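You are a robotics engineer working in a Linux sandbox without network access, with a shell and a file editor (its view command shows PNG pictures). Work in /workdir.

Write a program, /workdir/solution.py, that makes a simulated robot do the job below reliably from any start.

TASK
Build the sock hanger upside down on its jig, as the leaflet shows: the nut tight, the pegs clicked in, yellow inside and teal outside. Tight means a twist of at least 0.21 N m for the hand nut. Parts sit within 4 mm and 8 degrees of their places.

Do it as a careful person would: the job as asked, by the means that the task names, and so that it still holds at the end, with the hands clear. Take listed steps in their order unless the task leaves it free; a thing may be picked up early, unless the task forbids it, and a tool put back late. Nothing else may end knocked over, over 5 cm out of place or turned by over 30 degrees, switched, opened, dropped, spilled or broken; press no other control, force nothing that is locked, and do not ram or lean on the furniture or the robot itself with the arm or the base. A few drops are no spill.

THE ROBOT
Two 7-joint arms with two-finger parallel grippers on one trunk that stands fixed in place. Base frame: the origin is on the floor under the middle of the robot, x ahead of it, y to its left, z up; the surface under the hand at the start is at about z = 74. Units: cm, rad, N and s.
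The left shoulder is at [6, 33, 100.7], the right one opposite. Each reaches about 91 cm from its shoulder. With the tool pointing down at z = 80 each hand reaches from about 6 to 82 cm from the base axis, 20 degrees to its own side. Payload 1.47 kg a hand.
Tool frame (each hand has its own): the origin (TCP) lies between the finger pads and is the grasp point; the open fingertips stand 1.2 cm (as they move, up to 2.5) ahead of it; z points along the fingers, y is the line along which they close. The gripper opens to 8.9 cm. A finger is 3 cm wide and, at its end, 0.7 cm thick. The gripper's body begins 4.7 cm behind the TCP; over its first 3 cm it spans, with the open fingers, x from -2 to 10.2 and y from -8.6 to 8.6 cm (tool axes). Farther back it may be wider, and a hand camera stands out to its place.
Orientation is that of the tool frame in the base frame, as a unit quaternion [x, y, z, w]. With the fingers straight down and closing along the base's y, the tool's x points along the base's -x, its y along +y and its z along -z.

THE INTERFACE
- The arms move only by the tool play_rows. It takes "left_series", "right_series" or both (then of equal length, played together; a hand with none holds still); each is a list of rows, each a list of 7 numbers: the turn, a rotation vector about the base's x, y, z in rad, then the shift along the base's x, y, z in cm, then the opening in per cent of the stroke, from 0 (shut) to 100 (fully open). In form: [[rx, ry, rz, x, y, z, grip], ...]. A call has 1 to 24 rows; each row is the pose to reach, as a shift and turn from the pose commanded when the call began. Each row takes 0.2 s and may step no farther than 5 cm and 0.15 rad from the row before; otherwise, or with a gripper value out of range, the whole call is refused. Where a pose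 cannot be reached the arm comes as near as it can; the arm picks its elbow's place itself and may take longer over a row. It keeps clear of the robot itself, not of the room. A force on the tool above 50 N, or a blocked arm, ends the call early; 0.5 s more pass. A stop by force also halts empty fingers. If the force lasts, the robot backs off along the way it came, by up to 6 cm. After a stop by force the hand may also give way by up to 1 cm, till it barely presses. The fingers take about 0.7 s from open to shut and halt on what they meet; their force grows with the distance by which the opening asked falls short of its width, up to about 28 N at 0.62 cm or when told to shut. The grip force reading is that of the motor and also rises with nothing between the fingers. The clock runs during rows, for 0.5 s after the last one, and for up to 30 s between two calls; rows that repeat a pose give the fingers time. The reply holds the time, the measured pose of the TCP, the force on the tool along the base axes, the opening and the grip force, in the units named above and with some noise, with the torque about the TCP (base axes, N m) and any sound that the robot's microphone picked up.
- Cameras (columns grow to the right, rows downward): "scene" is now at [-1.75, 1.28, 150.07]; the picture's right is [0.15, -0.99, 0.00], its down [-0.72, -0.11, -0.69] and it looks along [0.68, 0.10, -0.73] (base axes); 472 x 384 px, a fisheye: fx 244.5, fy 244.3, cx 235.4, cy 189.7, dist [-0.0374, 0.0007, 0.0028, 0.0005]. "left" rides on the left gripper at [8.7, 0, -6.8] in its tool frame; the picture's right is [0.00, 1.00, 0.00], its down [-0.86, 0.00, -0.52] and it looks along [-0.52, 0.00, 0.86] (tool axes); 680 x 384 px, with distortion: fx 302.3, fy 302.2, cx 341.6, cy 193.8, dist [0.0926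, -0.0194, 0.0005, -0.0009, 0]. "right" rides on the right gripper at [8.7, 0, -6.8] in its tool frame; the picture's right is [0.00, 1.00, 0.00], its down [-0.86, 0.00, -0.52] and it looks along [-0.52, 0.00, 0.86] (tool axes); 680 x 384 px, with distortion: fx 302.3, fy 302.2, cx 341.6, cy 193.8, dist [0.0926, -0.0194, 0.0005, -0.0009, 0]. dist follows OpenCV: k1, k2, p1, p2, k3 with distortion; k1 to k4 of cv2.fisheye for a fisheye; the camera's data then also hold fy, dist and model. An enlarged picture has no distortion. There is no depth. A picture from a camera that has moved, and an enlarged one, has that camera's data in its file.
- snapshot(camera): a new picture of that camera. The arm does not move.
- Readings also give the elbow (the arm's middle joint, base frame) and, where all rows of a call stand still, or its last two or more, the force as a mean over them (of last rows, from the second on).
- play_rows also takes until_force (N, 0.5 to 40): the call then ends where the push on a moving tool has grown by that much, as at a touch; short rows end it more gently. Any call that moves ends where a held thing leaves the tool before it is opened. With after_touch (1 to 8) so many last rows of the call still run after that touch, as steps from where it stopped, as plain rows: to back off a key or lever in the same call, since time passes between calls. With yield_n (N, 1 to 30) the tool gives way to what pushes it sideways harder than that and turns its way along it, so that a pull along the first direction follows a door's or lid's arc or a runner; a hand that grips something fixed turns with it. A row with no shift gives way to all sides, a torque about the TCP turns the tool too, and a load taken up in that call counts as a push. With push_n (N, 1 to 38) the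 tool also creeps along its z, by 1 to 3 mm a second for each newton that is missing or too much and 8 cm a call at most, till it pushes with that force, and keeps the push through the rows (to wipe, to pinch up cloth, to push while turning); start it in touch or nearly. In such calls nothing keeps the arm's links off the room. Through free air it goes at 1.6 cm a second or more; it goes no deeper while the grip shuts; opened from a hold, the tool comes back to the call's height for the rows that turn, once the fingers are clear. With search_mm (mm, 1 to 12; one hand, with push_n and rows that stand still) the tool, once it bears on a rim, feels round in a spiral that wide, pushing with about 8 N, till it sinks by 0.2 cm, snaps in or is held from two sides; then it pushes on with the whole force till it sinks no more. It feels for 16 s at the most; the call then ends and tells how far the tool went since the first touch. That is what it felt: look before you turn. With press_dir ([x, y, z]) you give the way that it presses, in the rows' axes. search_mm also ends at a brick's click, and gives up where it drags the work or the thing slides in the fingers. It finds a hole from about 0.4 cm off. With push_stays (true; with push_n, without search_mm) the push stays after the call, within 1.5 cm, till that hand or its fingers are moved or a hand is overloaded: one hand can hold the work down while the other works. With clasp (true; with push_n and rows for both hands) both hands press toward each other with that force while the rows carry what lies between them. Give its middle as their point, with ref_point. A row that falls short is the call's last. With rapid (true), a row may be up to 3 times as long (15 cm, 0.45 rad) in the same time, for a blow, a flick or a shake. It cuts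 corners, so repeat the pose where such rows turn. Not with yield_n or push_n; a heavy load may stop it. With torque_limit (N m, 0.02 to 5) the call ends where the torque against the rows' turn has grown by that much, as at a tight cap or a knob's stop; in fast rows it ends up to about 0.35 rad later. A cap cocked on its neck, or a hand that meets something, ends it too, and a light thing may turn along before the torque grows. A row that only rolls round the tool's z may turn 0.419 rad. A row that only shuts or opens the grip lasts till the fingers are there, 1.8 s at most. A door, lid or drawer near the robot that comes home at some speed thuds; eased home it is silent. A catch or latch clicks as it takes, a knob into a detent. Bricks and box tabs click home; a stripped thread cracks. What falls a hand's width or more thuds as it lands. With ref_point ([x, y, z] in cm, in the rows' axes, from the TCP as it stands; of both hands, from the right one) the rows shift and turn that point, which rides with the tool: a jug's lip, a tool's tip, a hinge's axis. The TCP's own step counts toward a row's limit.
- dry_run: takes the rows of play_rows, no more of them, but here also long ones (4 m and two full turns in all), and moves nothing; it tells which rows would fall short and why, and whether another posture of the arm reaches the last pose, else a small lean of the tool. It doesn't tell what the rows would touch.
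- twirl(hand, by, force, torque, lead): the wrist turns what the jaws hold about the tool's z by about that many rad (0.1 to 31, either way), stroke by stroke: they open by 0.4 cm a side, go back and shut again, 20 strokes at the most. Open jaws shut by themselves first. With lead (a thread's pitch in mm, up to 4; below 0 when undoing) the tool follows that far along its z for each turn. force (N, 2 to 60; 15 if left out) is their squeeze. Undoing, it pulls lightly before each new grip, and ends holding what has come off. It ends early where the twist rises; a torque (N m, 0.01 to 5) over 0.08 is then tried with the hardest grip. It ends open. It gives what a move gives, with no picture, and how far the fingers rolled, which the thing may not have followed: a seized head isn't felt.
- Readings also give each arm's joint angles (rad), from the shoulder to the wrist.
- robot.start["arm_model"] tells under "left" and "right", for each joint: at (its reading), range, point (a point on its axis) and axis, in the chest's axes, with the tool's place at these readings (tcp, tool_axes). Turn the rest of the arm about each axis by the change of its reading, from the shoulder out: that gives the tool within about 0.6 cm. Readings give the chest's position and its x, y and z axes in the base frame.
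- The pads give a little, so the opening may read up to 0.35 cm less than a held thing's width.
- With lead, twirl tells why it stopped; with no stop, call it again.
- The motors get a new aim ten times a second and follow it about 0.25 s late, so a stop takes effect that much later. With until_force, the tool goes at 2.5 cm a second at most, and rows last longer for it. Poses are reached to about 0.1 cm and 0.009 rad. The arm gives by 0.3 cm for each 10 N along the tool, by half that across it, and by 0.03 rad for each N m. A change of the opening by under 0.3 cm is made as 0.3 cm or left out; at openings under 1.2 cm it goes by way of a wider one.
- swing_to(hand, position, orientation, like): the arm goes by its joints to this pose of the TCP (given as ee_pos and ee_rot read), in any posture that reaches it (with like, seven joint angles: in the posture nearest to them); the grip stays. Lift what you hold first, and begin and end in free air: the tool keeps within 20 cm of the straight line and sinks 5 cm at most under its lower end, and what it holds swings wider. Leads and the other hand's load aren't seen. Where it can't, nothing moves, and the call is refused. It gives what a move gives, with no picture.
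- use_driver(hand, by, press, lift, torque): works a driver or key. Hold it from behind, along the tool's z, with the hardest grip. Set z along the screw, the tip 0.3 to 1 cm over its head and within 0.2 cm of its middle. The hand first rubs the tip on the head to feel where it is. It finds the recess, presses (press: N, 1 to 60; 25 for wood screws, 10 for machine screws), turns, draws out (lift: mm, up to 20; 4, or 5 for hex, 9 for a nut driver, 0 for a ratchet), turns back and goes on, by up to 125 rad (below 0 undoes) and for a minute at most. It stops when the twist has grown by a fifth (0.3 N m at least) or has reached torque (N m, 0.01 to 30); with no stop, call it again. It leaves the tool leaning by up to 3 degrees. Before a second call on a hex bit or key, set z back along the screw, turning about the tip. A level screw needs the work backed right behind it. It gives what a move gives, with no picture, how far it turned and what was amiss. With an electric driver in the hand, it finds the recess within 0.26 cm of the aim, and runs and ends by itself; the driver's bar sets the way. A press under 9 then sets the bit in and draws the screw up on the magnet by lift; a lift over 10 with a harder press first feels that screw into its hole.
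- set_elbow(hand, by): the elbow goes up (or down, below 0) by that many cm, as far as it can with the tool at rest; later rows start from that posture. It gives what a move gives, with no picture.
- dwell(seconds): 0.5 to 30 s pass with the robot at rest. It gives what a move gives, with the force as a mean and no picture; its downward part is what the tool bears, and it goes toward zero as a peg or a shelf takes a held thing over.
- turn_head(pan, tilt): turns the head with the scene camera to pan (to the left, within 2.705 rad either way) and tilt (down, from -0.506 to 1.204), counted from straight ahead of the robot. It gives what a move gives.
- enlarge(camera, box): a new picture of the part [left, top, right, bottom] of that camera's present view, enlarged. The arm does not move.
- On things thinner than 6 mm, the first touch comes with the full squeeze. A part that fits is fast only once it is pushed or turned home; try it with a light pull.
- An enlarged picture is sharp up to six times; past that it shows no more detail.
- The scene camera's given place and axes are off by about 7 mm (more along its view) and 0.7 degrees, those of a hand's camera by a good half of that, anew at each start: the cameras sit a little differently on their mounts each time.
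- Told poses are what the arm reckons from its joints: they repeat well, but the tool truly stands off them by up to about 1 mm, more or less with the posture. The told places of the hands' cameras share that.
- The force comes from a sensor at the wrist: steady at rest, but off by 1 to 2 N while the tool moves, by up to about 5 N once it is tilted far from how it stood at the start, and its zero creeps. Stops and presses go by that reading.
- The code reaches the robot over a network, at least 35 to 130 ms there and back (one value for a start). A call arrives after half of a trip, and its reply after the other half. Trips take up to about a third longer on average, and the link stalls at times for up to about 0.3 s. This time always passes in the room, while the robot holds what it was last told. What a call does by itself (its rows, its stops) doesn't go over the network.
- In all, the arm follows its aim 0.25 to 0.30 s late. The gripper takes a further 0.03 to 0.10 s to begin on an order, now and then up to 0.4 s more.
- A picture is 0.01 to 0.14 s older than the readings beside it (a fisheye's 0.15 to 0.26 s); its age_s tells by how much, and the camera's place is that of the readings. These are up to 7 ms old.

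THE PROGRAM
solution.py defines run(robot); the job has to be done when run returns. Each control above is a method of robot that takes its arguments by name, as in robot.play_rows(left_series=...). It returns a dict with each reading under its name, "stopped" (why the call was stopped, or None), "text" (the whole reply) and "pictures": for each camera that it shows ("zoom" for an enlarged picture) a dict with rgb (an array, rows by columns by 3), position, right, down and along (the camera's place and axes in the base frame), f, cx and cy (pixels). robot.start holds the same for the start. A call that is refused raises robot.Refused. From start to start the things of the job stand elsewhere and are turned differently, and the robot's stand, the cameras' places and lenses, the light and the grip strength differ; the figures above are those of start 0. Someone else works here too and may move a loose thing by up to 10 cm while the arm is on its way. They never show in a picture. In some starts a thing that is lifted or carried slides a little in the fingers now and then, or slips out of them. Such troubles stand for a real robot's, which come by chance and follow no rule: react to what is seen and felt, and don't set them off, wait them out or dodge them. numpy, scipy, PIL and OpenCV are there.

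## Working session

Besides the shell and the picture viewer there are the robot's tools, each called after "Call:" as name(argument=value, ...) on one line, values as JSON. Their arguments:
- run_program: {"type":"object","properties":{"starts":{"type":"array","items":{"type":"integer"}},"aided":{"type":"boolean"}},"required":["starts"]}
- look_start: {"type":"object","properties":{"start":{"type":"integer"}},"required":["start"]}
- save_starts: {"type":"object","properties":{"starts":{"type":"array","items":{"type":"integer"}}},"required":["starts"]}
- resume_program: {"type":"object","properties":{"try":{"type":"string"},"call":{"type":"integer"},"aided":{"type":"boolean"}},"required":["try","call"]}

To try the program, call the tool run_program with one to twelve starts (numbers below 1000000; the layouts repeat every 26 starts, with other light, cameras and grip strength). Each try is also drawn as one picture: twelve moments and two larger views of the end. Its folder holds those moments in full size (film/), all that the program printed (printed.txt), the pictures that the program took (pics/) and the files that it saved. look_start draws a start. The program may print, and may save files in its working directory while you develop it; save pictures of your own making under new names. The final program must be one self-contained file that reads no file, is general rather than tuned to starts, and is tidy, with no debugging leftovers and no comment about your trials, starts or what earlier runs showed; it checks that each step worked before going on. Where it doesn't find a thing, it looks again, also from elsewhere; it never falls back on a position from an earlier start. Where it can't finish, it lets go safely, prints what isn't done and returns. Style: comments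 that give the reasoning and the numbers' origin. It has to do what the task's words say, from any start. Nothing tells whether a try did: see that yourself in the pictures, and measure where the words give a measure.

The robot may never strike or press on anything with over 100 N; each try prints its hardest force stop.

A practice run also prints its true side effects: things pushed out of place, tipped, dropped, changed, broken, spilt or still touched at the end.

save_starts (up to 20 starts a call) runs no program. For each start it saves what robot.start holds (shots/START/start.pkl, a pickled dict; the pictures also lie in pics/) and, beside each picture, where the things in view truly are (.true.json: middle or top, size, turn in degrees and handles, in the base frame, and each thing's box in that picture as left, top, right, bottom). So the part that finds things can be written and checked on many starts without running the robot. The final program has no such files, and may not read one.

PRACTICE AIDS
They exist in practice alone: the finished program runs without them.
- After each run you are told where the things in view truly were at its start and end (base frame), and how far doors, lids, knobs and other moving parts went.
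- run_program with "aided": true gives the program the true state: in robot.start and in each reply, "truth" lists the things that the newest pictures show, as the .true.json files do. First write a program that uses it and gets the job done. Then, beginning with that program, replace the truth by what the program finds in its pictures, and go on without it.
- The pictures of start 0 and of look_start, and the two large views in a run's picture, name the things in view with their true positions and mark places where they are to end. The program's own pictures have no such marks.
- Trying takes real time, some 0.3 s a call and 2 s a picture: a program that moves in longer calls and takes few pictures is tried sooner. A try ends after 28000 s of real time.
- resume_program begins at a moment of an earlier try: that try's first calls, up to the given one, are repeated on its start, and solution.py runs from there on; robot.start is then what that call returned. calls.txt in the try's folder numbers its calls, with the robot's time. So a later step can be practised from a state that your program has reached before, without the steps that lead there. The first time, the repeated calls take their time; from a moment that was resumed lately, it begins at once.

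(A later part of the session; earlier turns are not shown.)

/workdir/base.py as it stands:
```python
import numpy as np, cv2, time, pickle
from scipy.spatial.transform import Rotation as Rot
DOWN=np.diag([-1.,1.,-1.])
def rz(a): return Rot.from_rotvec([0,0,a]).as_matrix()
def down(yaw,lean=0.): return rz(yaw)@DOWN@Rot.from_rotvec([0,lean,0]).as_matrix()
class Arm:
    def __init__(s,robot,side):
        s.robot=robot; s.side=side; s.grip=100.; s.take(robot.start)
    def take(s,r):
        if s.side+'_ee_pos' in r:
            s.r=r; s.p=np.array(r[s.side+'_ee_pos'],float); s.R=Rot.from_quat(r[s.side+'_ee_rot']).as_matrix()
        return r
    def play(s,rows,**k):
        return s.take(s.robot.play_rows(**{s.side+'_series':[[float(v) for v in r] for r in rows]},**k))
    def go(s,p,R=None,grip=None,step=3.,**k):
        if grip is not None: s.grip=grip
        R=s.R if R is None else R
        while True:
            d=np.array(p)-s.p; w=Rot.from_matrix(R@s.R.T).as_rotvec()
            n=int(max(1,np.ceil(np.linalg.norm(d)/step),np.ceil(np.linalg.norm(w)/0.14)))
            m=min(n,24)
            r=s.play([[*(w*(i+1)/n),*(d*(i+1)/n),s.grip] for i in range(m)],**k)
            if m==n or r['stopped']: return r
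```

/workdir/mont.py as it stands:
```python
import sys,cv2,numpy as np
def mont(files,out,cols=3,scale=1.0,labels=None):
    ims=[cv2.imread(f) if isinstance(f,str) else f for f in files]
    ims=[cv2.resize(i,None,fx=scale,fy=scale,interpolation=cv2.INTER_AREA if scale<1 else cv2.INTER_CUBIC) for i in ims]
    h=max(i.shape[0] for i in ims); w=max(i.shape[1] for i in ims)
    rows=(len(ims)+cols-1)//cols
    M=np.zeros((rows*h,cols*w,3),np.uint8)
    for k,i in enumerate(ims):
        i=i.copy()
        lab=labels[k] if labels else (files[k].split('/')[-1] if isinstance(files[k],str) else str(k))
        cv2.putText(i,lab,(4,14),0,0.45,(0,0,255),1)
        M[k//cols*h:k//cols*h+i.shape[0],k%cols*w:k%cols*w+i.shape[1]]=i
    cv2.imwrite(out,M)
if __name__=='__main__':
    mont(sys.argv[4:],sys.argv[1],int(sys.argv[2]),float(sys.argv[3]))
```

View /workdir/my/m.png

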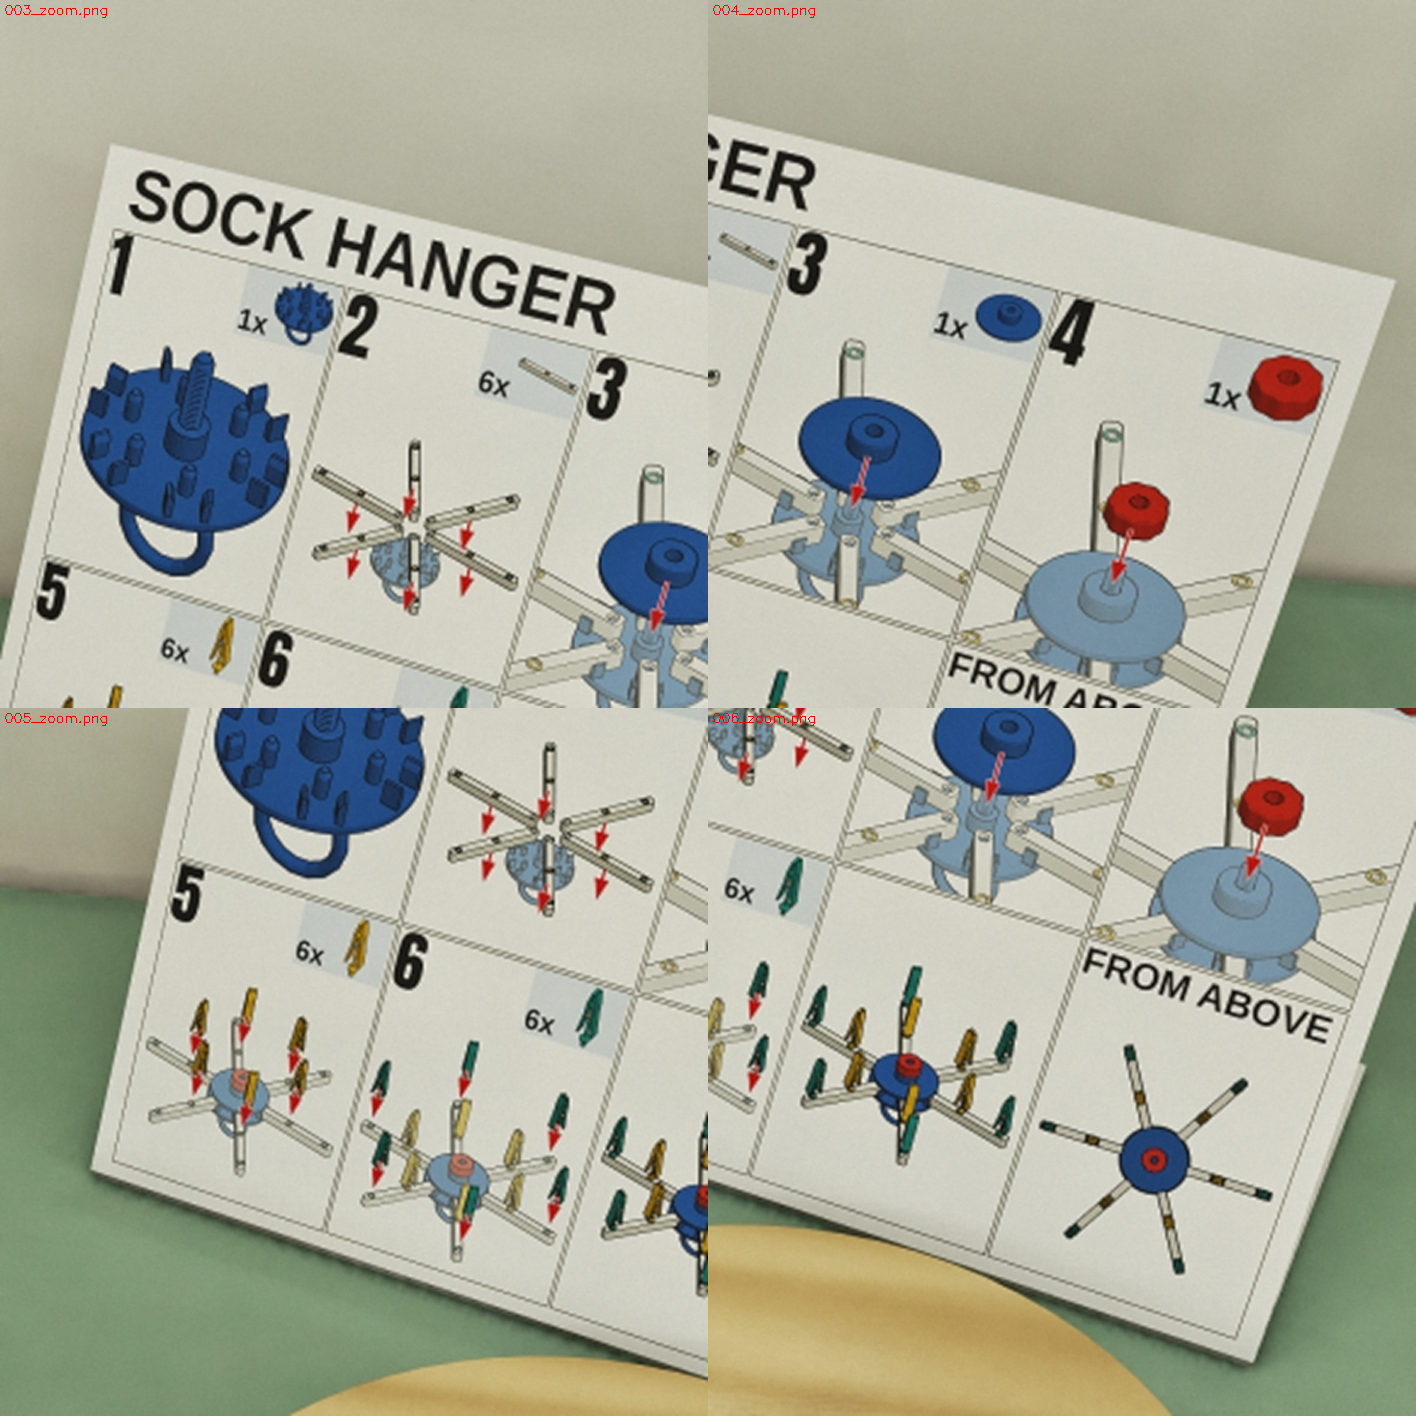

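View /workdir/my/m2.png

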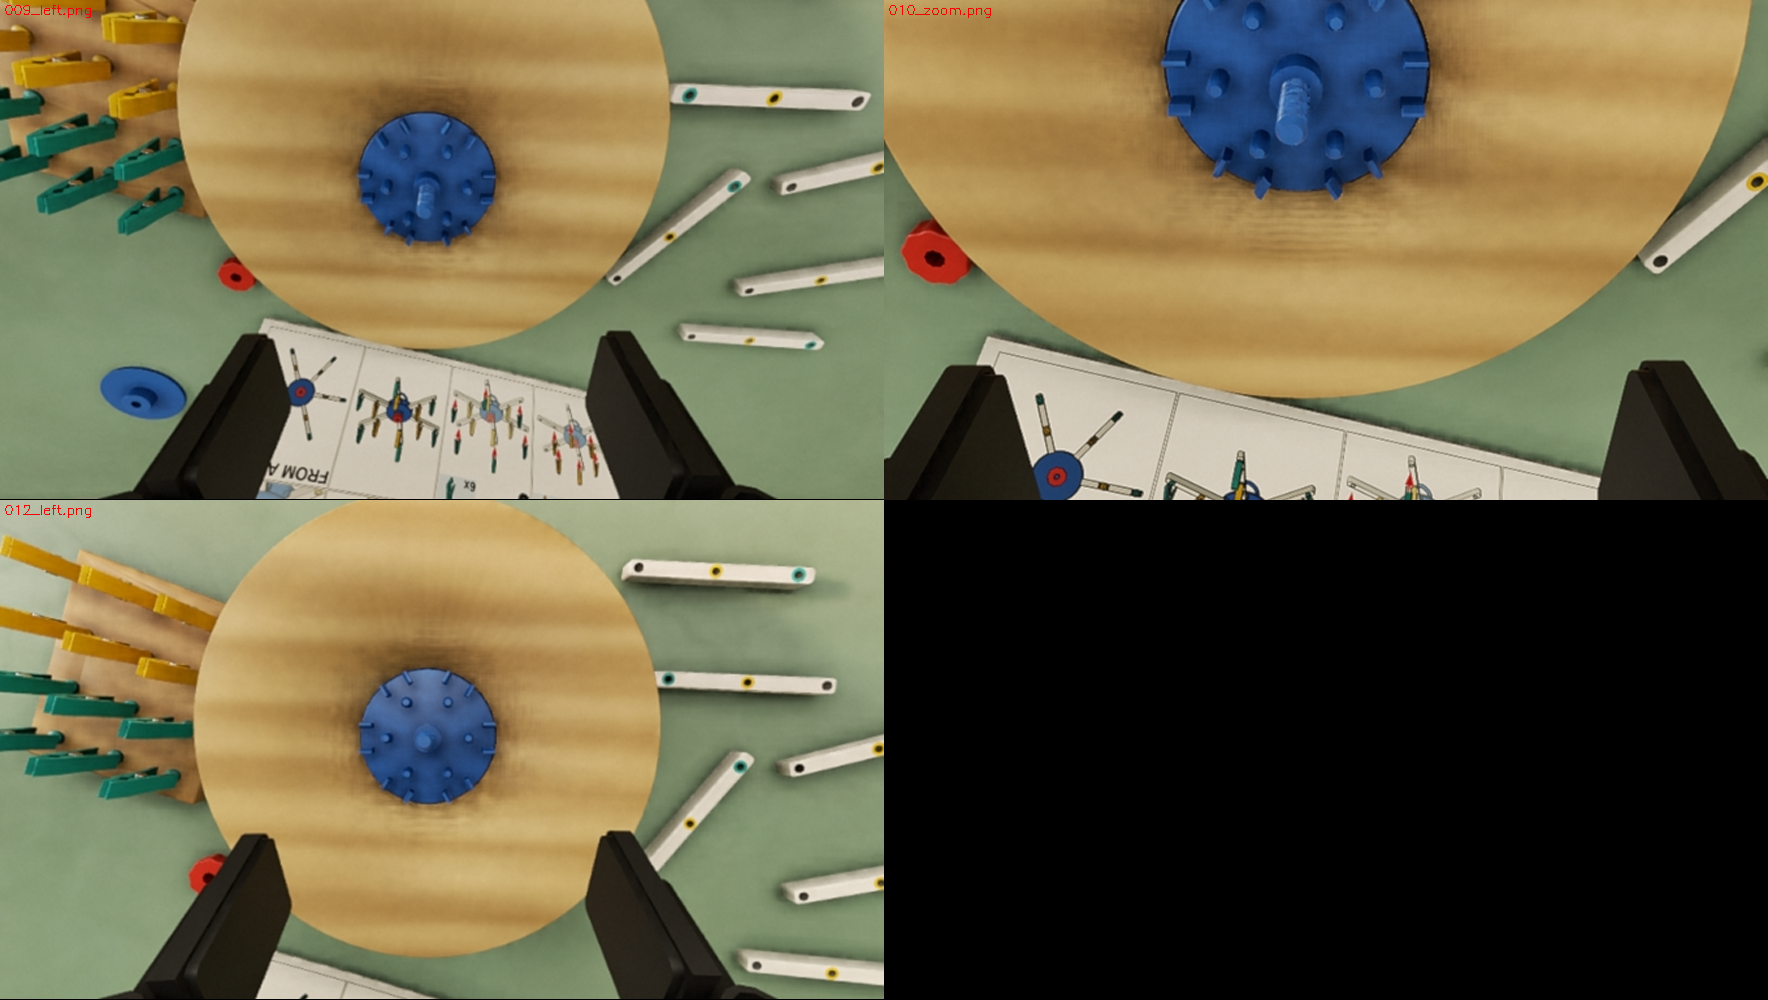

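```bash
cd /workdir; cat > geo.py <<'E'
import numpy as np, cv2, json, pickle
def load(path):
    c=json.load(open(path+'.json'))
    for k in ('position','right','down','along'): c[k]=np.array(c[k],float)
    if 'dist' in c: c['dist']=np.array(c['dist'],float)
    c['rgb']=cv2.imread(path+'.png')[...,::-1].copy(); return c
def Kof(c): return np.array([[c['f'],0,c['cx']],[0,c.get('fy',c['f']),c['cy']],[0,0,1.]])
def Rof(c): return np.stack([c['right'],c['down'],c['along']],1)
def rays(c,px):
    px=np.array(px,float).reshape(-1,1,2)
    if c.get('model')=='fisheye': n=cv2.fisheye.undistortPoints(px,Kof(c),np.array(c['dist']))
    else: n=cv2.undistortPoints(px,Kof(c),np.array(c.get('dist',np.zeros(5)),float))
    n=np.c_[n.reshape(-1,2),np.ones(len(px))]
    return n@Rof(c).T
def onplane(c,px,z):
    d=rays(c,px); return c['position']+d*((z-c['position'][2])/d[:,2])[:,None]
def proj(c,P):
    Q=(np.array(P,float).reshape(-1,3)-c['position'])@Rof(c)
    if c.get('model')=='fisheye': return cv2.fisheye.projectPoints(Q.reshape(-1,1,3),np.zeros(3),np.zeros(3),Kof(c),np.array(c['dist']))[0].reshape(-1,2)
    return cv2.projectPoints(Q,np.zeros(3),np.zeros(3),Kof(c),np.array(c.get('dist',np.zeros(5)),float))[0].reshape(-1,2)
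def tri(obs):
    A=np.zeros((3,3)); b=np.zeros(3)
    for c,px in obs:
        d=rays(c,px)[0]; d/=np.linalg.norm(d); M=np.eye(3)-np.outer(d,d); A+=M; b+=M@c['position']
    return np.linalg.solve(A,b)
def truth(s):
    seen={}
    for c in ['scene','right','left']:
        for t in json.load(open(f'shots/{s}/pics/000_{c}.true.json'))['things']:
            seen[(t['name'],tuple(t['centre']))]=t
    return list(seen.values())
E
cat > lay.py <<'E'
from geo import *
from mont import mont
ims=[]
for s in range(26):
    c=load(f'shots/{s}/pics/000_scene')
    xs,ys=np.meshgrid(np.arange(110,10,-0.25),np.arange(65,-65,-0.25),indexing='ij')
    px=proj(c,np.c_[xs.ravel(),ys.ravel(),np.full(xs.size,74.)]).reshape(*xs.shape,2).astype(np.float32)
    im=cv2.remap(c['rgb'][...,::-1],px,None,cv2.INTER_CUBIC)
    T=truth(s)
    for t in T:
        x,y,z=t['centre']; cv2.circle(im,(int((65-y)*4),int((110-x)*4)),3,(255,0,255),-1)
    for sy in(33,-33): cv2.circle(im,(int((65-sy)*4),int((110-6)*4)),71*4,(0,0,255),1)
    ims.append(im)
    st=pickle.load(open(f'shots/{s}/start.pkl','rb'))
    f=lambda n:[t['centre'][:2] for t in T if n in t['name']]
    print(s,'z',set(t['foot_top_z'][0] for t in T if 'arm' in t['name']),'disc',f('disc'),'nut',f('nut'),'arms',f('arm'),'peg',np.round(np.mean(f('peg'),0)),[t['yaw'] for t in T if 'peg' in t['name']][:1], set(tuple(t['size']) for t in T), st['left_ee_pos'],st['right_ee_pos'],st['left_ee_rot'],st['right_ee_rot'])
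mont(ims[:12],'my/m0.png',4,0.9,[str(s) for s in range(12)])
mont(ims[12:],'my/m1.png',4,0.9,[str(s) for s in range(12,26)])
E
python3 lay.py
```

```text
0 z {74.0} disc [[80.6, -34.9]] nut [[63.2, -19.8]] arms [[38.6, 21.5], [47.0, 23.8], [70.8, 32.1], [52.3, 34.4], [63.0, 35.4], [58.3, 20.6]] peg [ 45. -23.] [-110.0] {(13.7, 1.2, 1.4), (8.8, 8.8, 1.6), (1.8, 1.2, 7.3), (3.3, 3.2, 1.4)} [36.46, 14.43, 109.69] [40.17, -22.94, 104.32] [0.004, 1.0, 0.003, 0.0] [0.0, 1.0, 0.0, 0.0]
1 z {74.0} disc [[56.5, -28.2]] nut [[62.4, -38.7]] arms [[33.1, 18.4], [68.1, 25.6], [38.5, 37.1], [48.5, 18.8], [65.9, -16.5], [47.8, 34.0]] peg [ 37. -25.] [-97.0] {(13.7, 1.2, 1.4), (8.8, 8.8, 1.6), (1.8, 1.2, 7.3), (3.3, 3.2, 1.4)} [38.38, 7.77, 112.81] [37.6, -26.98, 111.32] [0.0, 1.0, 0.0, 0.0] [0.0, 1.0, 0.0, 0.0]
2 z {74.0} disc [[79.8, -31.7]] nut [[69.0, -40.2]] arms [[44.6, 34.1], [58.9, 34.9], [59.1, 20.9], [46.4, 17.9], [64.9, 34.2], [75.5, 28.9]] peg [ 59. -17.] [-84.0] {(13.7, 1.2, 1.4), (8.8, 8.8, 1.6), (1.8, 1.2, 7.3), (3.3, 3.2, 1.4)} [33.93, 19.45, 114.03] [45.7, -65.98, 109.25] [0.0, 1.0, 0.001, 0.0] [-0.001, 1.0, 0.001, 0.0]
3 z {74.0} disc [[41.0, -43.4]] nut [[24.8, -47.7]] arms [[65.6, 21.0], [31.8, 35.1], [43.6, 14.8], [52.4, 17.3], [43.0, 29.9], [28.0, 12.4]] peg [ 34. -26.] [-96.0] {(13.7, 1.2, 1.4), (8.8, 8.8, 1.6), (1.8, 1.2, 7.3), (3.3, 3.2, 1.4)} [38.5, 7.01, 114.2] [41.78, -19.9, 105.88] [-0.001, 1.0, -0.001, 0.0] [0.001, 1.0, 0.0, 0.0]
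4 z {74.0} disc [[64.3, -24.9]] nut [[33.5, -35.8]] arms [[36.1, 19.5], [34.7, 39.6], [58.0, 33.0], [46.4, 28.6], [50.8, 27.6], [61.6, 16.1]] peg [ 37. -20.] [-99.0] {(13.7, 1.2, 1.4), (8.8, 8.8, 1.6), (1.8, 1.2, 7.3), (3.3, 3.2, 1.4)} [37.34, 11.92, 110.4] [40.44, -22.53, 107.85] [0.0, 1.0, 0.0, 0.001] [0.0, 1.0, 0.0, 0.0]
5 z {74.0} disc [[76.7, -21.7]] nut [[69.0, -33.4]] arms [[43.6, 34.6], [89.0, 24.5], [82.4, -2.6], [55.0, 37.6], [54.2, 28.7], [65.8, 31.8]] peg [ 50. -31.] [-113.0] {(13.7, 1.2, 1.4), (8.8, 8.8, 1.6), (1.8, 1.2, 7.3), (3.3, 3.2, 1.4)} [38.37, 7.99, 110.48] [39.2, -24.57, 109.02] [0.0, 1.0, 0.0, 0.001] [0.0, 1.0, 0.0, 0.0]
6 z {74.0} disc [[64.0, -34.0]] nut [[66.0, -44.5]] arms [[52.0, 13.6], [47.6, 36.5], [46.2, 23.7], [36.9, 11.4], [57.7, 22.8], [66.1, 6.7]] peg [ 37. -36.] [-92.0] {(13.7, 1.2, 1.4), (8.8, 8.8, 1.6), (1.8, 1.2, 7.3), (3.3, 3.2, 1.4)} [31.83, 3.51, 114.24] [43.14, -31.5, 106.18] [0.001, 1.0, 0.001, 0.0] [0.0, 1.0, 0.001, 0.0]
7 z {74.0} disc [[73.8, -23.6]] nut [[56.3, -42.3]] arms [[58.7, 28.4], [49.6, 12.4], [80.3, 29.7], [66.5, 33.7], [78.8, 15.1], [63.9, 13.9]] peg [ 51. -30.] [-76.0] {(13.7, 1.2, 1.4), (8.8, 8.8, 1.6), (1.8, 1.2, 7.3), (3.3, 3.2, 1.4)} [37.67, 10.8, 107.42] [41.19, -21.25, 107.43] [0.0, 1.0, 0.0, 0.0] [0.002, 1.0, 0.001, 0.001]
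8 z {74.0} disc [[82.0, -42.4]] nut [[61.2, -23.1]] arms [[61.2, 14.6], [74.7, 18.2], [45.6, 14.5], [81.3, 22.9], [53.3, 34.3], [69.0, 18.7]] peg [ 56. -35.] [-117.0] {(13.7, 1.2, 1.4), (8.8, 8.8, 1.6), (1.8, 1.2, 7.3), (3.3, 3.2, 1.4)} [47.49, 13.12, 104.85] [36.94, -27.91, 113.44] [0.001, 1.0, 0.001, -0.001] [0.002, 1.0, -0.002, 0.002]
9 z {74.0} disc [[72.4, 8.1]] nut [[48.4, -2.3]] arms [[35.3, 69.9], [42.5, 67.3], [50.1, 63.6], [66.2, 61.9], [65.3, 37.6]] peg [44. 18.] [-109.0] {(13.7, 1.2, 1.4), (8.8, 8.8, 1.6), (1.8, 1.2, 7.3), (3.3, 3.2, 1.4)} [42.25, 50.61, 111.02] [46.27, 1.21, 107.61] [-0.001, 1.0, 0.001, 0.001] [0.001, 1.0, 0.0, 0.0]
10 z {74.0} disc [[51.4, -38.1]] nut [[38.5, -35.3]] arms [[34.6, 41.8], [39.2, 28.8], [62.2, 33.1], [28.6, 29.3], [49.8, 32.4], [66.2, 20.5]] peg [ 39. -18.] [-115.0] {(13.7, 1.2, 1.4), (8.8, 8.8, 1.6), (1.8, 1.2, 7.3), (3.3, 3.2, 1.4)} [33.67, 19.91, 111.44] [42.58, -18.21, 106.04] [-0.001, 1.0, 0.0, 0.0] [0.0, 1.0, -0.001, 0.001]
11 z {74.0} disc [[67.2, -35.6]] nut [[52.0, -38.6]] arms [[38.6, 23.2], [46.5, 29.6], [69.0, -3.1], [56.2, 31.6], [65.7, 14.6], [71.4, 28.7]] peg [ 42. -24.] [-87.0] {(13.7, 1.2, 1.4), (8.8, 8.8, 1.6), (1.8, 1.2, 7.3), (3.3, 3.2, 1.4)} [38.09, 8.93, 114.85] [34.82, -17.97, 114.22] [-0.001, 1.0, 0.0, -0.001] [0.0, 1.0, 0.0, 0.0]
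12 z {74.0} disc [[45.5, -48.6]] nut [[59.9, -30.3]] arms [[42.4, 40.9], [27.0, 40.0], [47.5, 16.3], [32.2, 16.7], [47.5, 26.7], [59.3, 27.6]] peg [ 39. -23.] [-98.0] {(13.7, 1.2, 1.4), (8.8, 8.8, 1.6), (1.8, 1.2, 7.3), (3.3, 3.2, 1.4)} [45.15, 20.32, 106.07] [36.24, -14.94, 114.79] [0.0, 1.0, 0.0, 0.0] [0.001, 1.0, -0.001, 0.0]
13 z {74.0} disc [[78.4, -27.1]] nut [[64.6, -38.3]] arms [[65.7, 26.5], [48.8, 17.6], [45.9, 36.5], [57.7, 38.2], [65.5, 16.9], [81.3, 6.0]] peg [ 50. -23.] [-118.0] {(13.7, 1.2, 1.4), (8.8, 8.8, 1.6), (1.8, 1.2, 7.3), (3.3, 3.2, 1.4)} [36.61, 13.96, 113.21] [34.64, -18.23, 112.56] [0.0, 1.0, 0.0, 0.0] [0.0, 1.0, 0.0, 0.0]
14 z {74.0} disc [[77.8, -27.0]] nut [[67.7, -27.4]] arms [[46.8, 21.0], [48.9, 5.2], [56.5, 21.9], [62.6, 19.1], [66.8, 22.9], [84.0, 16.1]] peg [ 51. -39.] [-103.0] {(13.7, 1.2, 1.4), (8.8, 8.8, 1.6), (1.8, 1.2, 7.3), (3.3, 3.2, 1.4)} [39.0, 3.43, 109.23] [35.33, -29.85, 110.61] [0.001, 1.0, 0.0, 0.0] [-0.001, 1.0, 0.001, 0.0]
15 z {74.0} disc [[61.1, -37.0]] nut [[70.8, -48.3]] arms [[61.1, 28.3], [63.3, -15.5], [61.7, 17.4], [45.2, 21.0], [53.4, 5.9], [35.0, 18.6]] peg [ 40. -38.] [-71.0] {(13.7, 1.2, 1.4), (8.8, 8.8, 1.6), (1.8, 1.2, 7.3), (3.3, 3.2, 1.4)} [38.57, 6.83, 112.39] [43.11, -42.5, 112.32] [0.0, 1.0, 0.001, -0.001] [0.0, 1.0, 0.0, 0.0]
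16 z {74.0} disc [[69.3, -50.6]] nut [[34.3, -46.6]] arms [[35.5, 14.8], [36.6, 35.0], [47.6, 18.8], [51.4, 22.6], [64.5, 16.5], [57.3, 20.2]] peg [ 41. -30.] [-104.0] {(13.7, 1.2, 1.4), (8.8, 8.8, 1.6), (1.8, 1.2, 7.3), (3.3, 3.2, 1.4)} [38.57, 6.82, 114.86] [38.67, -25.4, 110.33] [0.0, 1.0, 0.0, 0.0] [0.001, 1.0, 0.0, 0.0]
17 z {74.0} disc [[67.1, -12.6]] nut [[69.0, -31.0]] arms [[57.2, 42.4], [35.6, 33.5], [72.3, 37.9], [47.9, 28.9], [37.1, 48.8], [69.8, 18.0]] peg [ 41. -10.] [-96.0] {(13.7, 1.2, 1.4), (8.8, 8.8, 1.6), (1.8, 1.2, 7.3), (3.3, 3.2, 1.4)} [42.47, 32.77, 106.35] [38.3, -8.28, 112.58] [0.0, 1.0, 0.0, 0.0] [0.001, 1.0, -0.001, 0.002]
18 z {74.0} disc [[76.0, -23.9]] nut [[59.7, -35.7]] arms [[65.3, 22.2], [49.0, 22.5], [51.8, 42.1], [82.5, 37.1], [70.3, 37.7], [77.8, 23.1]] peg [ 55. -21.] [-114.0] {(13.7, 1.2, 1.4), (8.8, 8.8, 1.6), (1.8, 1.2, 7.3), (3.3, 3.2, 1.4)} [41.63, 20.2, 105.53] [35.15, -60.45, 109.6] [0.001, 1.0, 0.0, 0.0] [0.001, 1.0, 0.0, 0.0]
19 z {74.0} disc [[75.9, -35.4]] nut [[45.1, -21.9]] arms [[58.8, 16.0], [49.9, 28.0], [42.8, -7.4], [47.4, 11.3], [62.1, 30.6], [88.5, 12.7]] peg [ 53. -33.] [-103.0] {(13.7, 1.2, 1.4), (8.8, 8.8, 1.6), (1.8, 1.2, 7.3), (3.3, 3.2, 1.4)} [37.97, 9.29, 109.96] [40.72, -21.98, 108.99] [0.001, 1.0, 0.0, -0.001] [0.0, 1.0, -0.001, 0.0]
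20 z {74.0} disc [[49.3, -38.8]] nut [[86.6, -19.3]] arms [[46.6, 25.5], [52.8, 35.3], [65.8, 23.7], [58.8, 28.2], [77.4, 31.0], [75.4, 18.1]] peg [ 54. -15.] [-109.0] {(13.7, 1.2, 1.4), (8.8, 8.8, 1.6), (1.8, 1.2, 7.3), (3.3, 3.2, 1.4)} [35.14, 17.27, 113.4] [43.7, -15.15, 106.81] [0.0, 1.0, 0.0, 0.0] [0.0, 1.0, 0.0, -0.001]
21 z {74.0} disc [[79.3, -53.5]] nut [[70.0, -40.6]] arms [[52.2, 7.8], [53.2, 26.3], [62.3, 19.4], [69.5, 5.6], [44.1, 13.7], [76.2, 18.5]] peg [ 54. -38.] [-110.0] {(13.7, 1.2, 1.4), (8.8, 8.8, 1.6), (1.8, 1.2, 7.3), (3.3, 3.2, 1.4)} [46.2, 2.78, 111.74] [38.52, -30.66, 107.76] [0.0, 1.0, 0.0, 0.001] [0.001, 1.0, 0.0, 0.001]
22 z {74.0} disc [[36.7, -58.4]] nut [[56.3, -52.8]] arms [[34.3, 14.4], [46.3, 15.1], [41.6, 17.6], [65.2, -9.1], [57.2, 20.0], [61.0, 7.3]] peg [ 32. -34.] [-89.0] {(13.7, 1.2, 1.4), (8.8, 8.8, 1.6), (1.8, 1.2, 7.3), (3.3, 3.2, 1.4)} [32.0, 2.11, 115.31] [44.87, -41.03, 108.02] [0.0, 1.0, 0.0, 0.0] [0.0, 1.0, 0.0, 0.0]
23 z {74.0} disc [[71.2, -12.7]] nut [[31.5, 8.7]] arms [[48.2, 59.0], [40.2, 45.8], [31.7, 50.8], [44.7, 46.1], [49.4, 45.3], [65.1, 32.9]] peg [45. -2.] [-114.0] {(13.7, 1.2, 1.4), (8.8, 8.8, 1.6), (1.8, 1.2, 7.3), (3.3, 3.2, 1.4)} [39.56, 42.97, 106.44] [51.42, -2.77, 107.19] [0.0, 1.0, 0.0, -0.001] [-0.002, 1.0, 0.0, 0.002]
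24 z {74.0} disc [[64.0, -26.5]] nut [[71.1, -7.3]] arms [[41.6, 18.0], [72.9, 23.4], [47.1, 42.5], [52.8, 24.7], [61.2, 30.2], [76.8, 36.9]] peg [ 43. -26.] [-93.0] {(13.7, 1.2, 1.4), (8.8, 8.8, 1.6), (1.8, 1.2, 7.3), (3.3, 3.2, 1.4)} [37.13, 12.52, 108.56] [35.68, -16.11, 112.32] [0.0, 1.0, -0.001, 0.001] [0.0, 1.0, 0.0, 0.001]
25 z {74.0} disc [[50.3, -38.8]] nut [[61.3, -7.4]] arms [[65.6, 38.2], [53.2, 36.6], [31.8, 19.7], [55.7, 22.9], [40.0, 32.6], [35.6, 42.4]] peg [ 38. -23.] [-90.0] {(13.7, 1.2, 1.4), (8.8, 8.8, 1.6), (1.8, 1.2, 7.3), (3.3, 3.2, 1.4)} [42.45, 18.46, 107.42] [42.84, -17.62, 106.27] [0.001, 1.0, 0.002, 0.0] [0.0, 1.0, -0.002, 0.002]
```

View /workdir/my/m0.png

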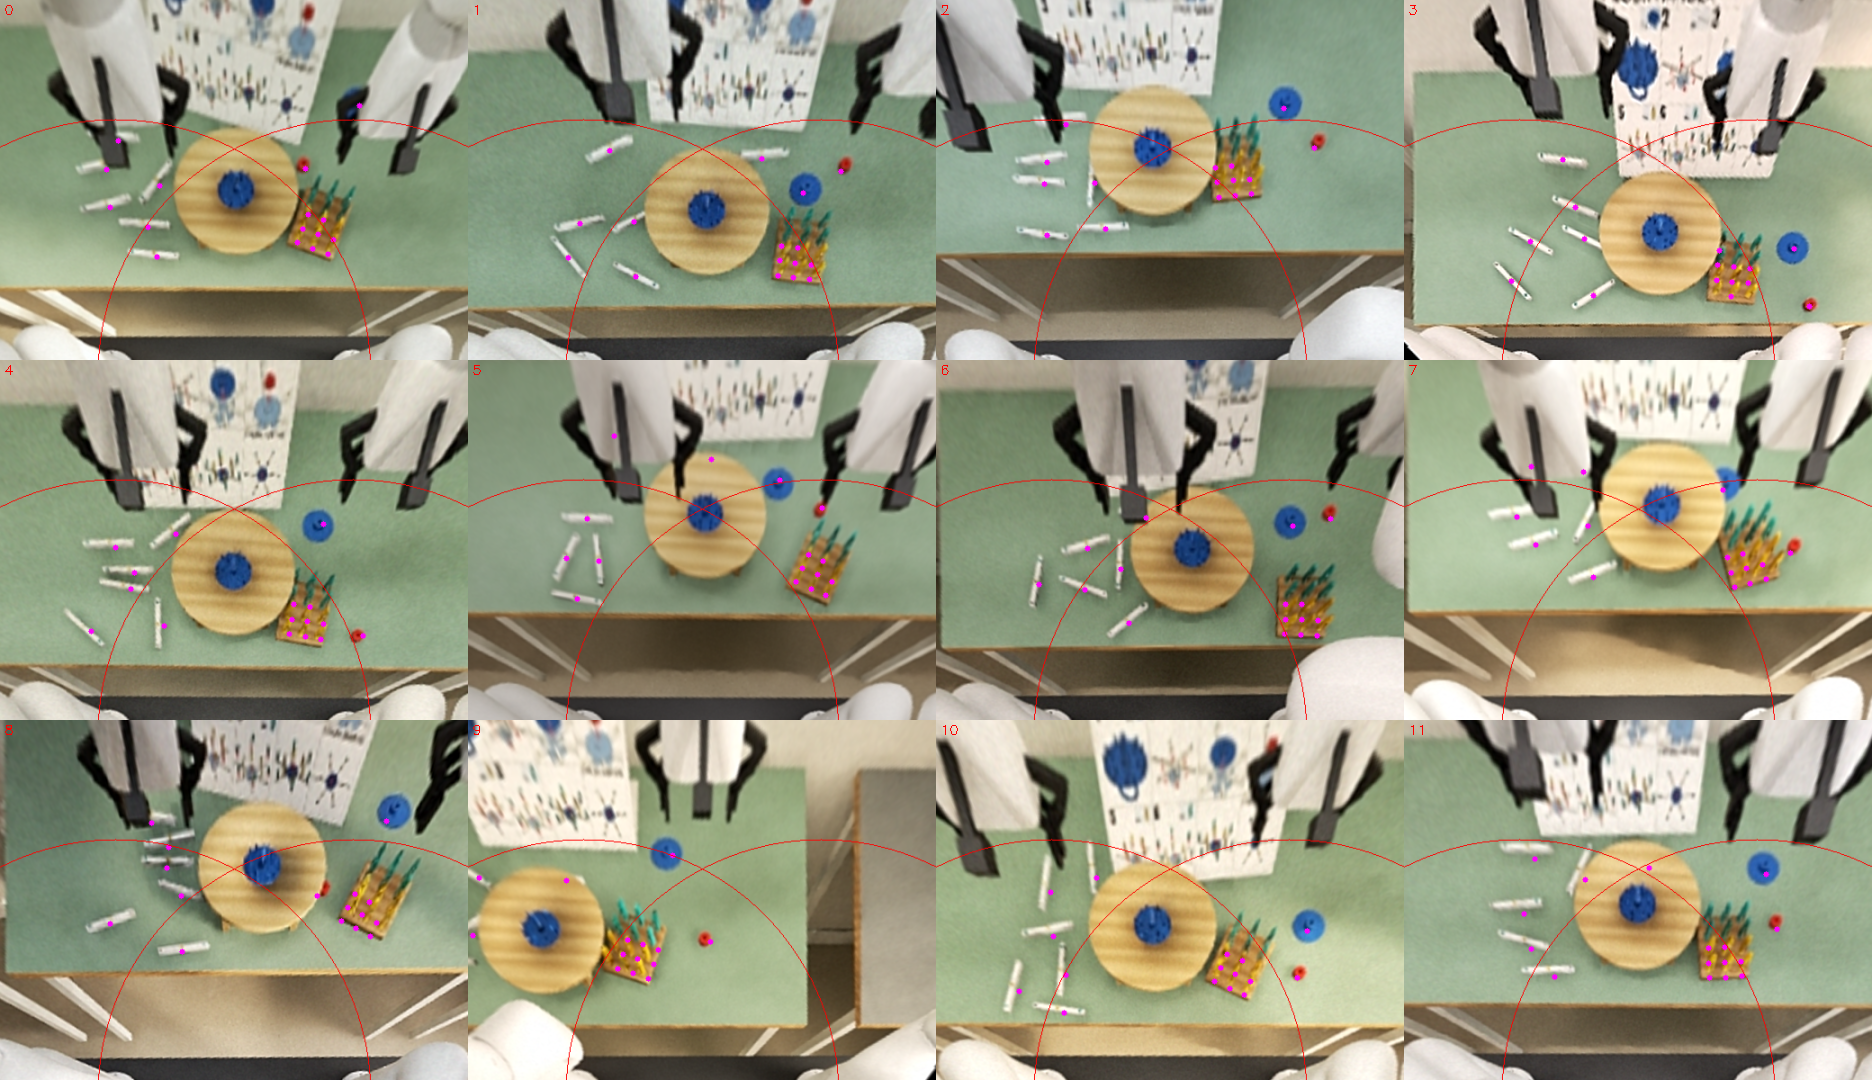

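View /workdir/my/m1.png

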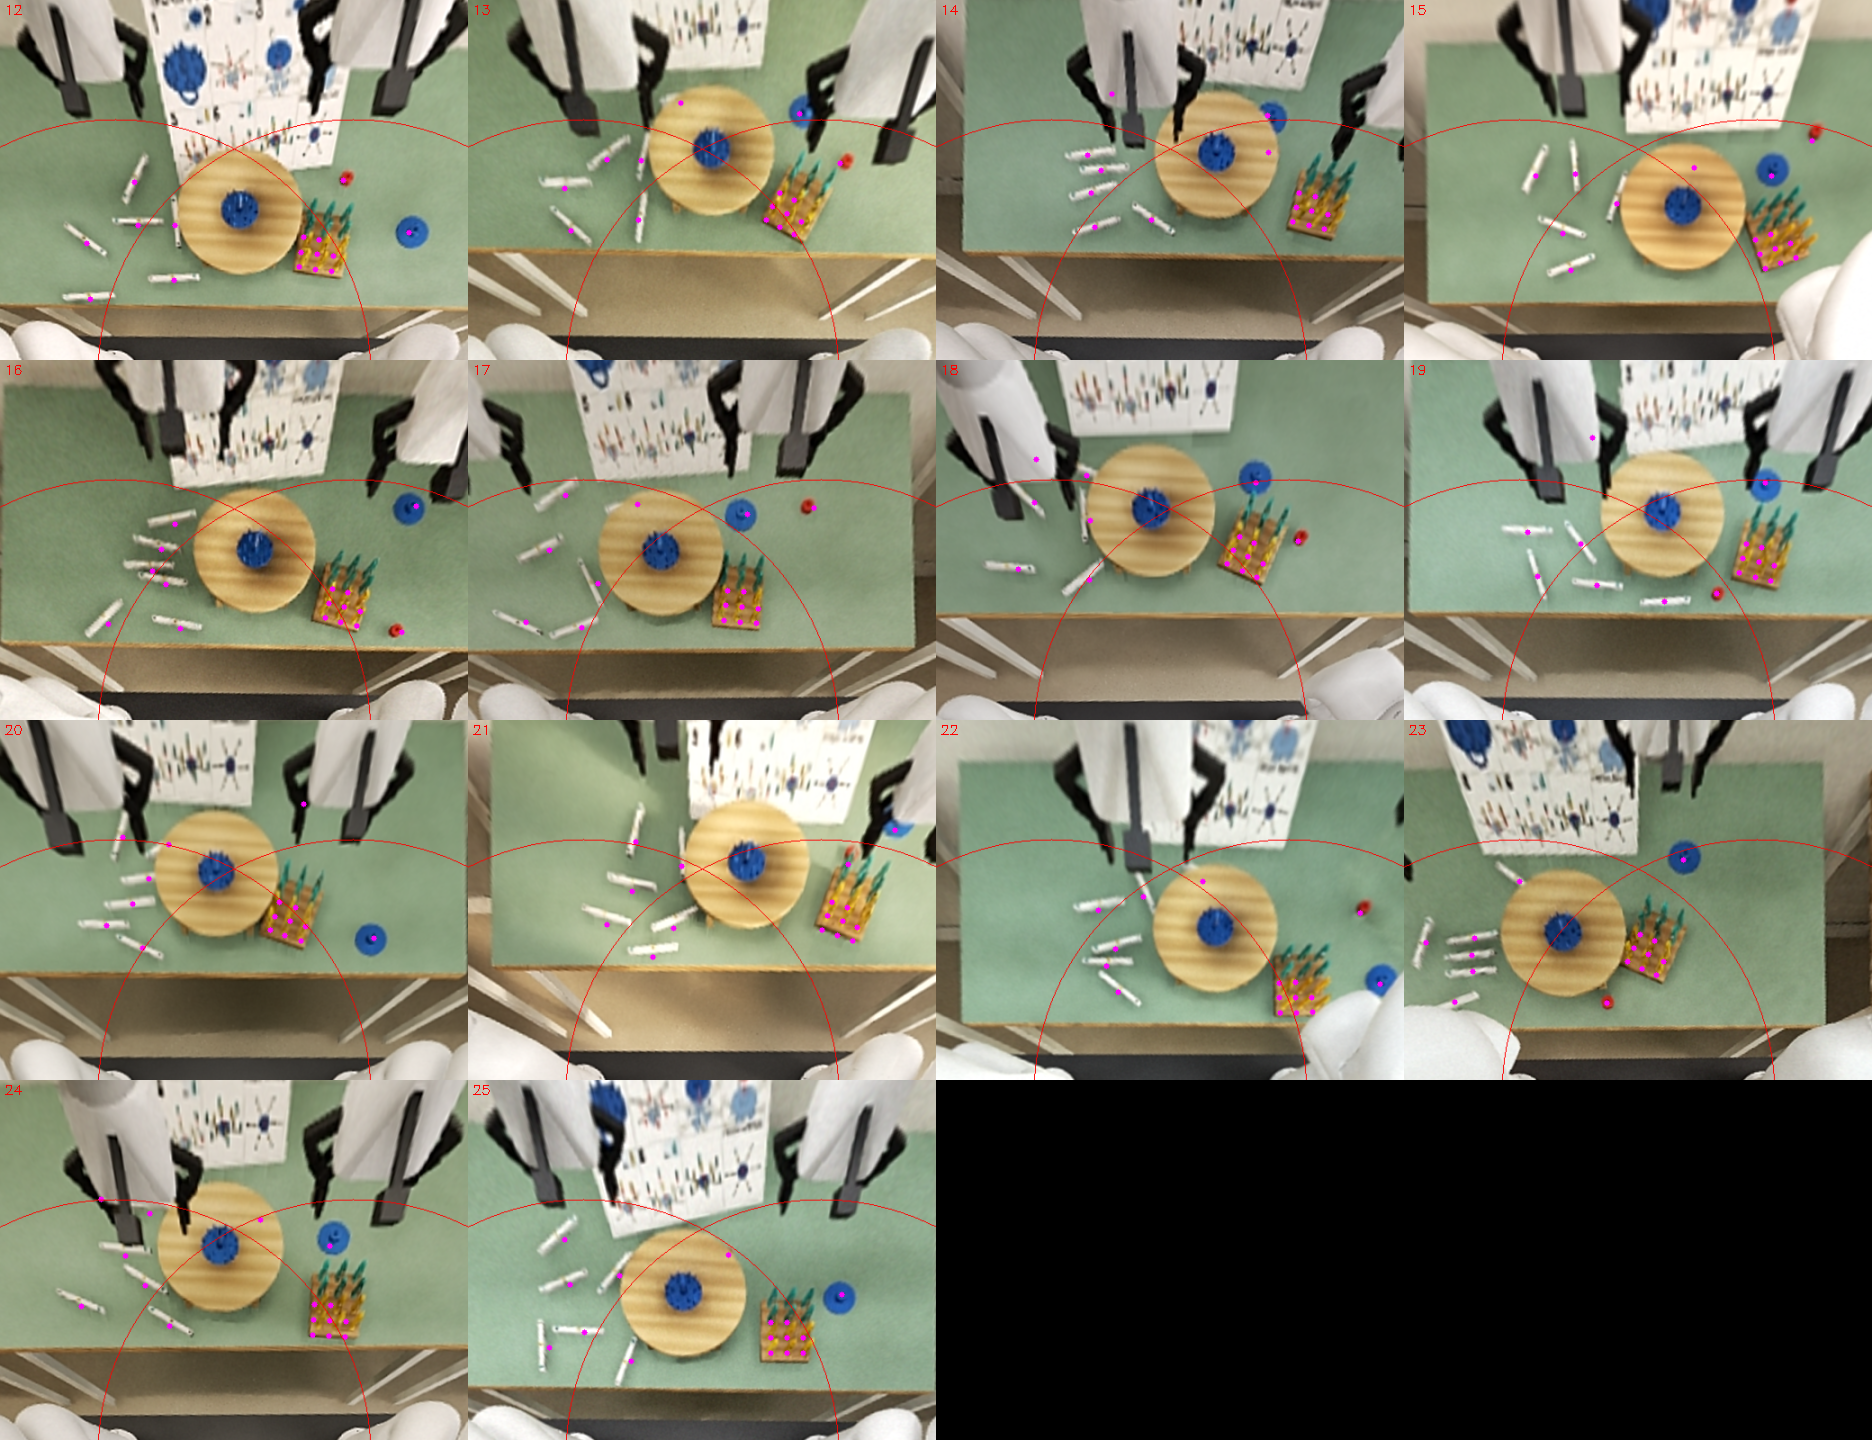

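```bash
cd /workdir; cat > t.py <<'E'
from geo import *
a=load('runs/004_start0/pics/009_left'); b=load('runs/004_start0/pics/000_left'); c=load('runs/004_start0/pics/000_right')
from scipy.optimize import least_squares
def edge(c):
    rgb=c['rgb'].astype(float); m=((rgb[...,2]-rgb[...,0])>25)&(rgb[...,2]>rgb[...,1]*1.2)
    n,l,st,ce=cv2.connectedComponentsWithStats(m.astype(np.uint8)); k=1+np.argmax(st[1:,4])
    return max(cv2.findContours((l==k).astype(np.uint8),0,1)[0],key=len)[:,0]
E_=[(x,edge(x)) for x in (a,b,c)]
def f(p): return np.concatenate([np.linalg.norm(onplane(x,e,p[2])[:,:2]-p[:2],axis=1)-p[3] for x,e in E_])
print(least_squares(f,[55,0,80,4.4],loss='cauchy',f_scale=0.1).x)
E
python3 t.py
```

```text
[50.96135839 -1.29393392 81.9423097   4.43323609]
```

```bash
cd /workdir; cat >> base.py <<'E'
def pix(c,P):
    Q=(np.array(P,float).reshape(-1,3)-c['position'])@np.stack([c['right'],c['down'],c['along']],1)
    K=np.array([[c['f'],0,c['cx']],[0,c.get('fy',c['f']),c['cy']],[0,0,1.]])
    return cv2.projectPoints(Q,np.zeros(3),np.zeros(3),K,np.array(c.get('dist',np.zeros(5)),float))[0].reshape(-1,2)
def zoom(robot,side,c,P,rad):
    u,v=pix(c,P)[0]; h=rad*302/np.linalg.norm(np.array(P)-c['position'])
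    return robot.enlarge(camera=side,box=[int(max(0,u-h)),int(max(0,v-h)),int(min(680,u+h)),int(min(384,v+h))])
E
cat > ex1.py <<'E'
def run(robot):
    L=Arm(robot,'left'); Rr=Arm(robot,'right')
    H=np.array([51,-1.3,82.])
    log=[]
    def shot(A,P,rad):
        r=robot.dwell(seconds=0.5); A.take(r)
        c=robot.snapshot(camera=A.side)['pictures'][A.side]
        z=zoom(robot,A.side,c,P,rad)['pictures']['zoom']
        log.append(dict(side=A.side,p=A.p,R=A.R,r={k:v for k,v in r.items()},c=c,z=z))
    Rr.go([40,-45,105],down(0))
    L.go([51,-1.3,100],down(0))
    for yaw,lean,h in [(0,0,8),(1.0,0,8),(2.1,0,8),(3.14,0,8),(4.2,0,8),(3.14,0,14),(2.1,0,14),(0,0,14),(0,0.5,10),(0,-0.5,10)]:
        R=down(yaw,lean)
        L.go(H-R[:,2]*h,R); L.go(H-R[:,2]*h,R); shot(L,H+[0,0,1],4.2)
    L.go([45,10,100],down(0))
    B=np.array([38.6,21.5,75.4])
    for yaw,lean,h in [(0,0,12),(0,0.54,8),(1.48,0,8),(1.48,0.54,8),(0,-0.5,8)]:
        R=down(yaw,lean)
        L.go(B-R[:,2]*h,R); L.go(B-R[:,2]*h,R); shot(L,B,4.5)
    L.go([40,30,100],down(0))
    P=np.array([39.5,-26.1,79])
    for yaw,lean,h in [(-0.35,0,10),(-0.35,-0.6,10),(-0.35+1.57,0,10),(-0.35+1.57,-0.6,10)]:
        R=down(yaw,lean)
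        Rr.go(P-R[:,2]*h,R); Rr.go(P-R[:,2]*h,R); shot(Rr,P,4)
    Rr.go([45,-25,100],down(0))
    P=np.array([63.2,-19.8,75.4])
    for yaw,lean,h in [(0,0,12),(3.14*0.5,0,12)]:
        R=down(yaw,lean)
        Rr.go(P-R[:,2]*h,R); Rr.go(P-R[:,2]*h,R); shot(Rr,P,2.5)
    Rr.go([55,-35,90],down(0))
    for g in (100,60,30,15,0):
        Rr.go(Rr.p,grip=g); shot(Rr,Rr.p+[0,0,-1.5],3)
    pickle.dump(log,open('log1.pkl','wb'))
E
cat base.py ex1.py > solution.py
```

```text
(no output)
```

Call:
run_program(starts=[0])

```text
start 0: the program ran to its end; ended at 122 s after 131 calls; force stops 0; side effects: none; picture: runs/005_start0/film.png
truly, at the start (base frame, cm): hanger arm middle [38.6, 21.5, 74.7], turned 85.0 degrees; hanger arm middle [47.0, 23.8, 74.7], turned -94.0 degrees; hanger arm middle [70.8, 32.1, 74.7], turned 86.0 degrees; hanger arm middle [52.3, 34.4, 74.7], turned 106.0 degrees; hanger arm middle [63.0, 35.4, 74.7], turned 103.0 degrees; hanger arm middle [58.3, 20.6, 74.7], turned 142.0 degrees; locking disc middle [80.6, -34.9, 74.8], turned 52.0 degrees; hand nut middle [63.2, -19.8, 74.7], turned -114.0 degrees; yellow swivel peg middle [42.6, -17.7, 78.3], turned -110.0 degrees; yellow swivel peg middle [41.0, -21.9, 78.3], turned -110.0 degrees; yellow swivel peg middle [39.5, -26.1, 78.3], turned -110.0 degrees; yellow swivel peg middle [46.5, -19.1, 78.3], turned -110.0 degrees; yellow swivel peg middle [45.0, -23.3, 78.3], turned -110.0 degrees; yellow swivel peg middle [43.4, -27.6, 78.3], turned -110.0 degrees; teal swivel peg middle [50.5, -20.6, 78.3], turned -110.0 degrees; teal swivel peg middle [48.9, -24.8, 78.3], turned -110.0 degrees
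truly, at the end (base frame, cm): hanger arm middle [43.0, 18.4, 74.7], turned 84.0 degrees; hanger arm middle [47.0, 23.8, 74.7], turned -94.0 degrees; hanger arm middle [70.8, 32.1, 74.7], turned 86.0 degrees; hanger arm middle [52.3, 34.4, 74.7], turned 106.0 degrees; hanger arm middle [63.0, 35.4, 74.7], turned 103.0 degrees; hanger arm middle [58.3, 20.6, 74.7], turned 142.0 degrees; locking disc middle [80.6, -34.9, 74.8], turned 52.0 degrees; hand nut middle [63.2, -19.8, 74.7], turned -114.0 degrees; yellow swivel peg middle [42.6, -17.7, 78.3], turned -110.0 degrees; yellow swivel peg middle [41.0, -21.9, 78.3], turned -110.0 degrees; yellow swivel peg middle [39.5, -26.1, 78.3], turned -110.0 degrees; yellow swivel peg middle [46.5, -19.1, 78.3], turned -110.0 degrees; yellow swivel peg middle [43.4, -27.6, 78.3], turned -110.0 degrees; teal swivel peg middle [50.5, -20.6, 78.3], turned -110.0 degrees; teal swivel peg middle [48.9, -24.8, 78.3], turned -110.0 degrees; teal swivel peg middle [47.4, -29.0, 78.3], turned -110.0 degrees
```

```bash
cd /workdir; d=$(ls -d runs/* | tail -1); ls $d;  python3 mont.py my/m.png 3 0.95 $(ls $d/pics/*zoom.png | head -15); python3 mont.py my/m2.png 3 0.95 $(ls $d/pics/*zoom.png | tail -11)
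```

```text
calls.txt
film
film.png
log1.pkl
pics
printed.txt
solution.py
```

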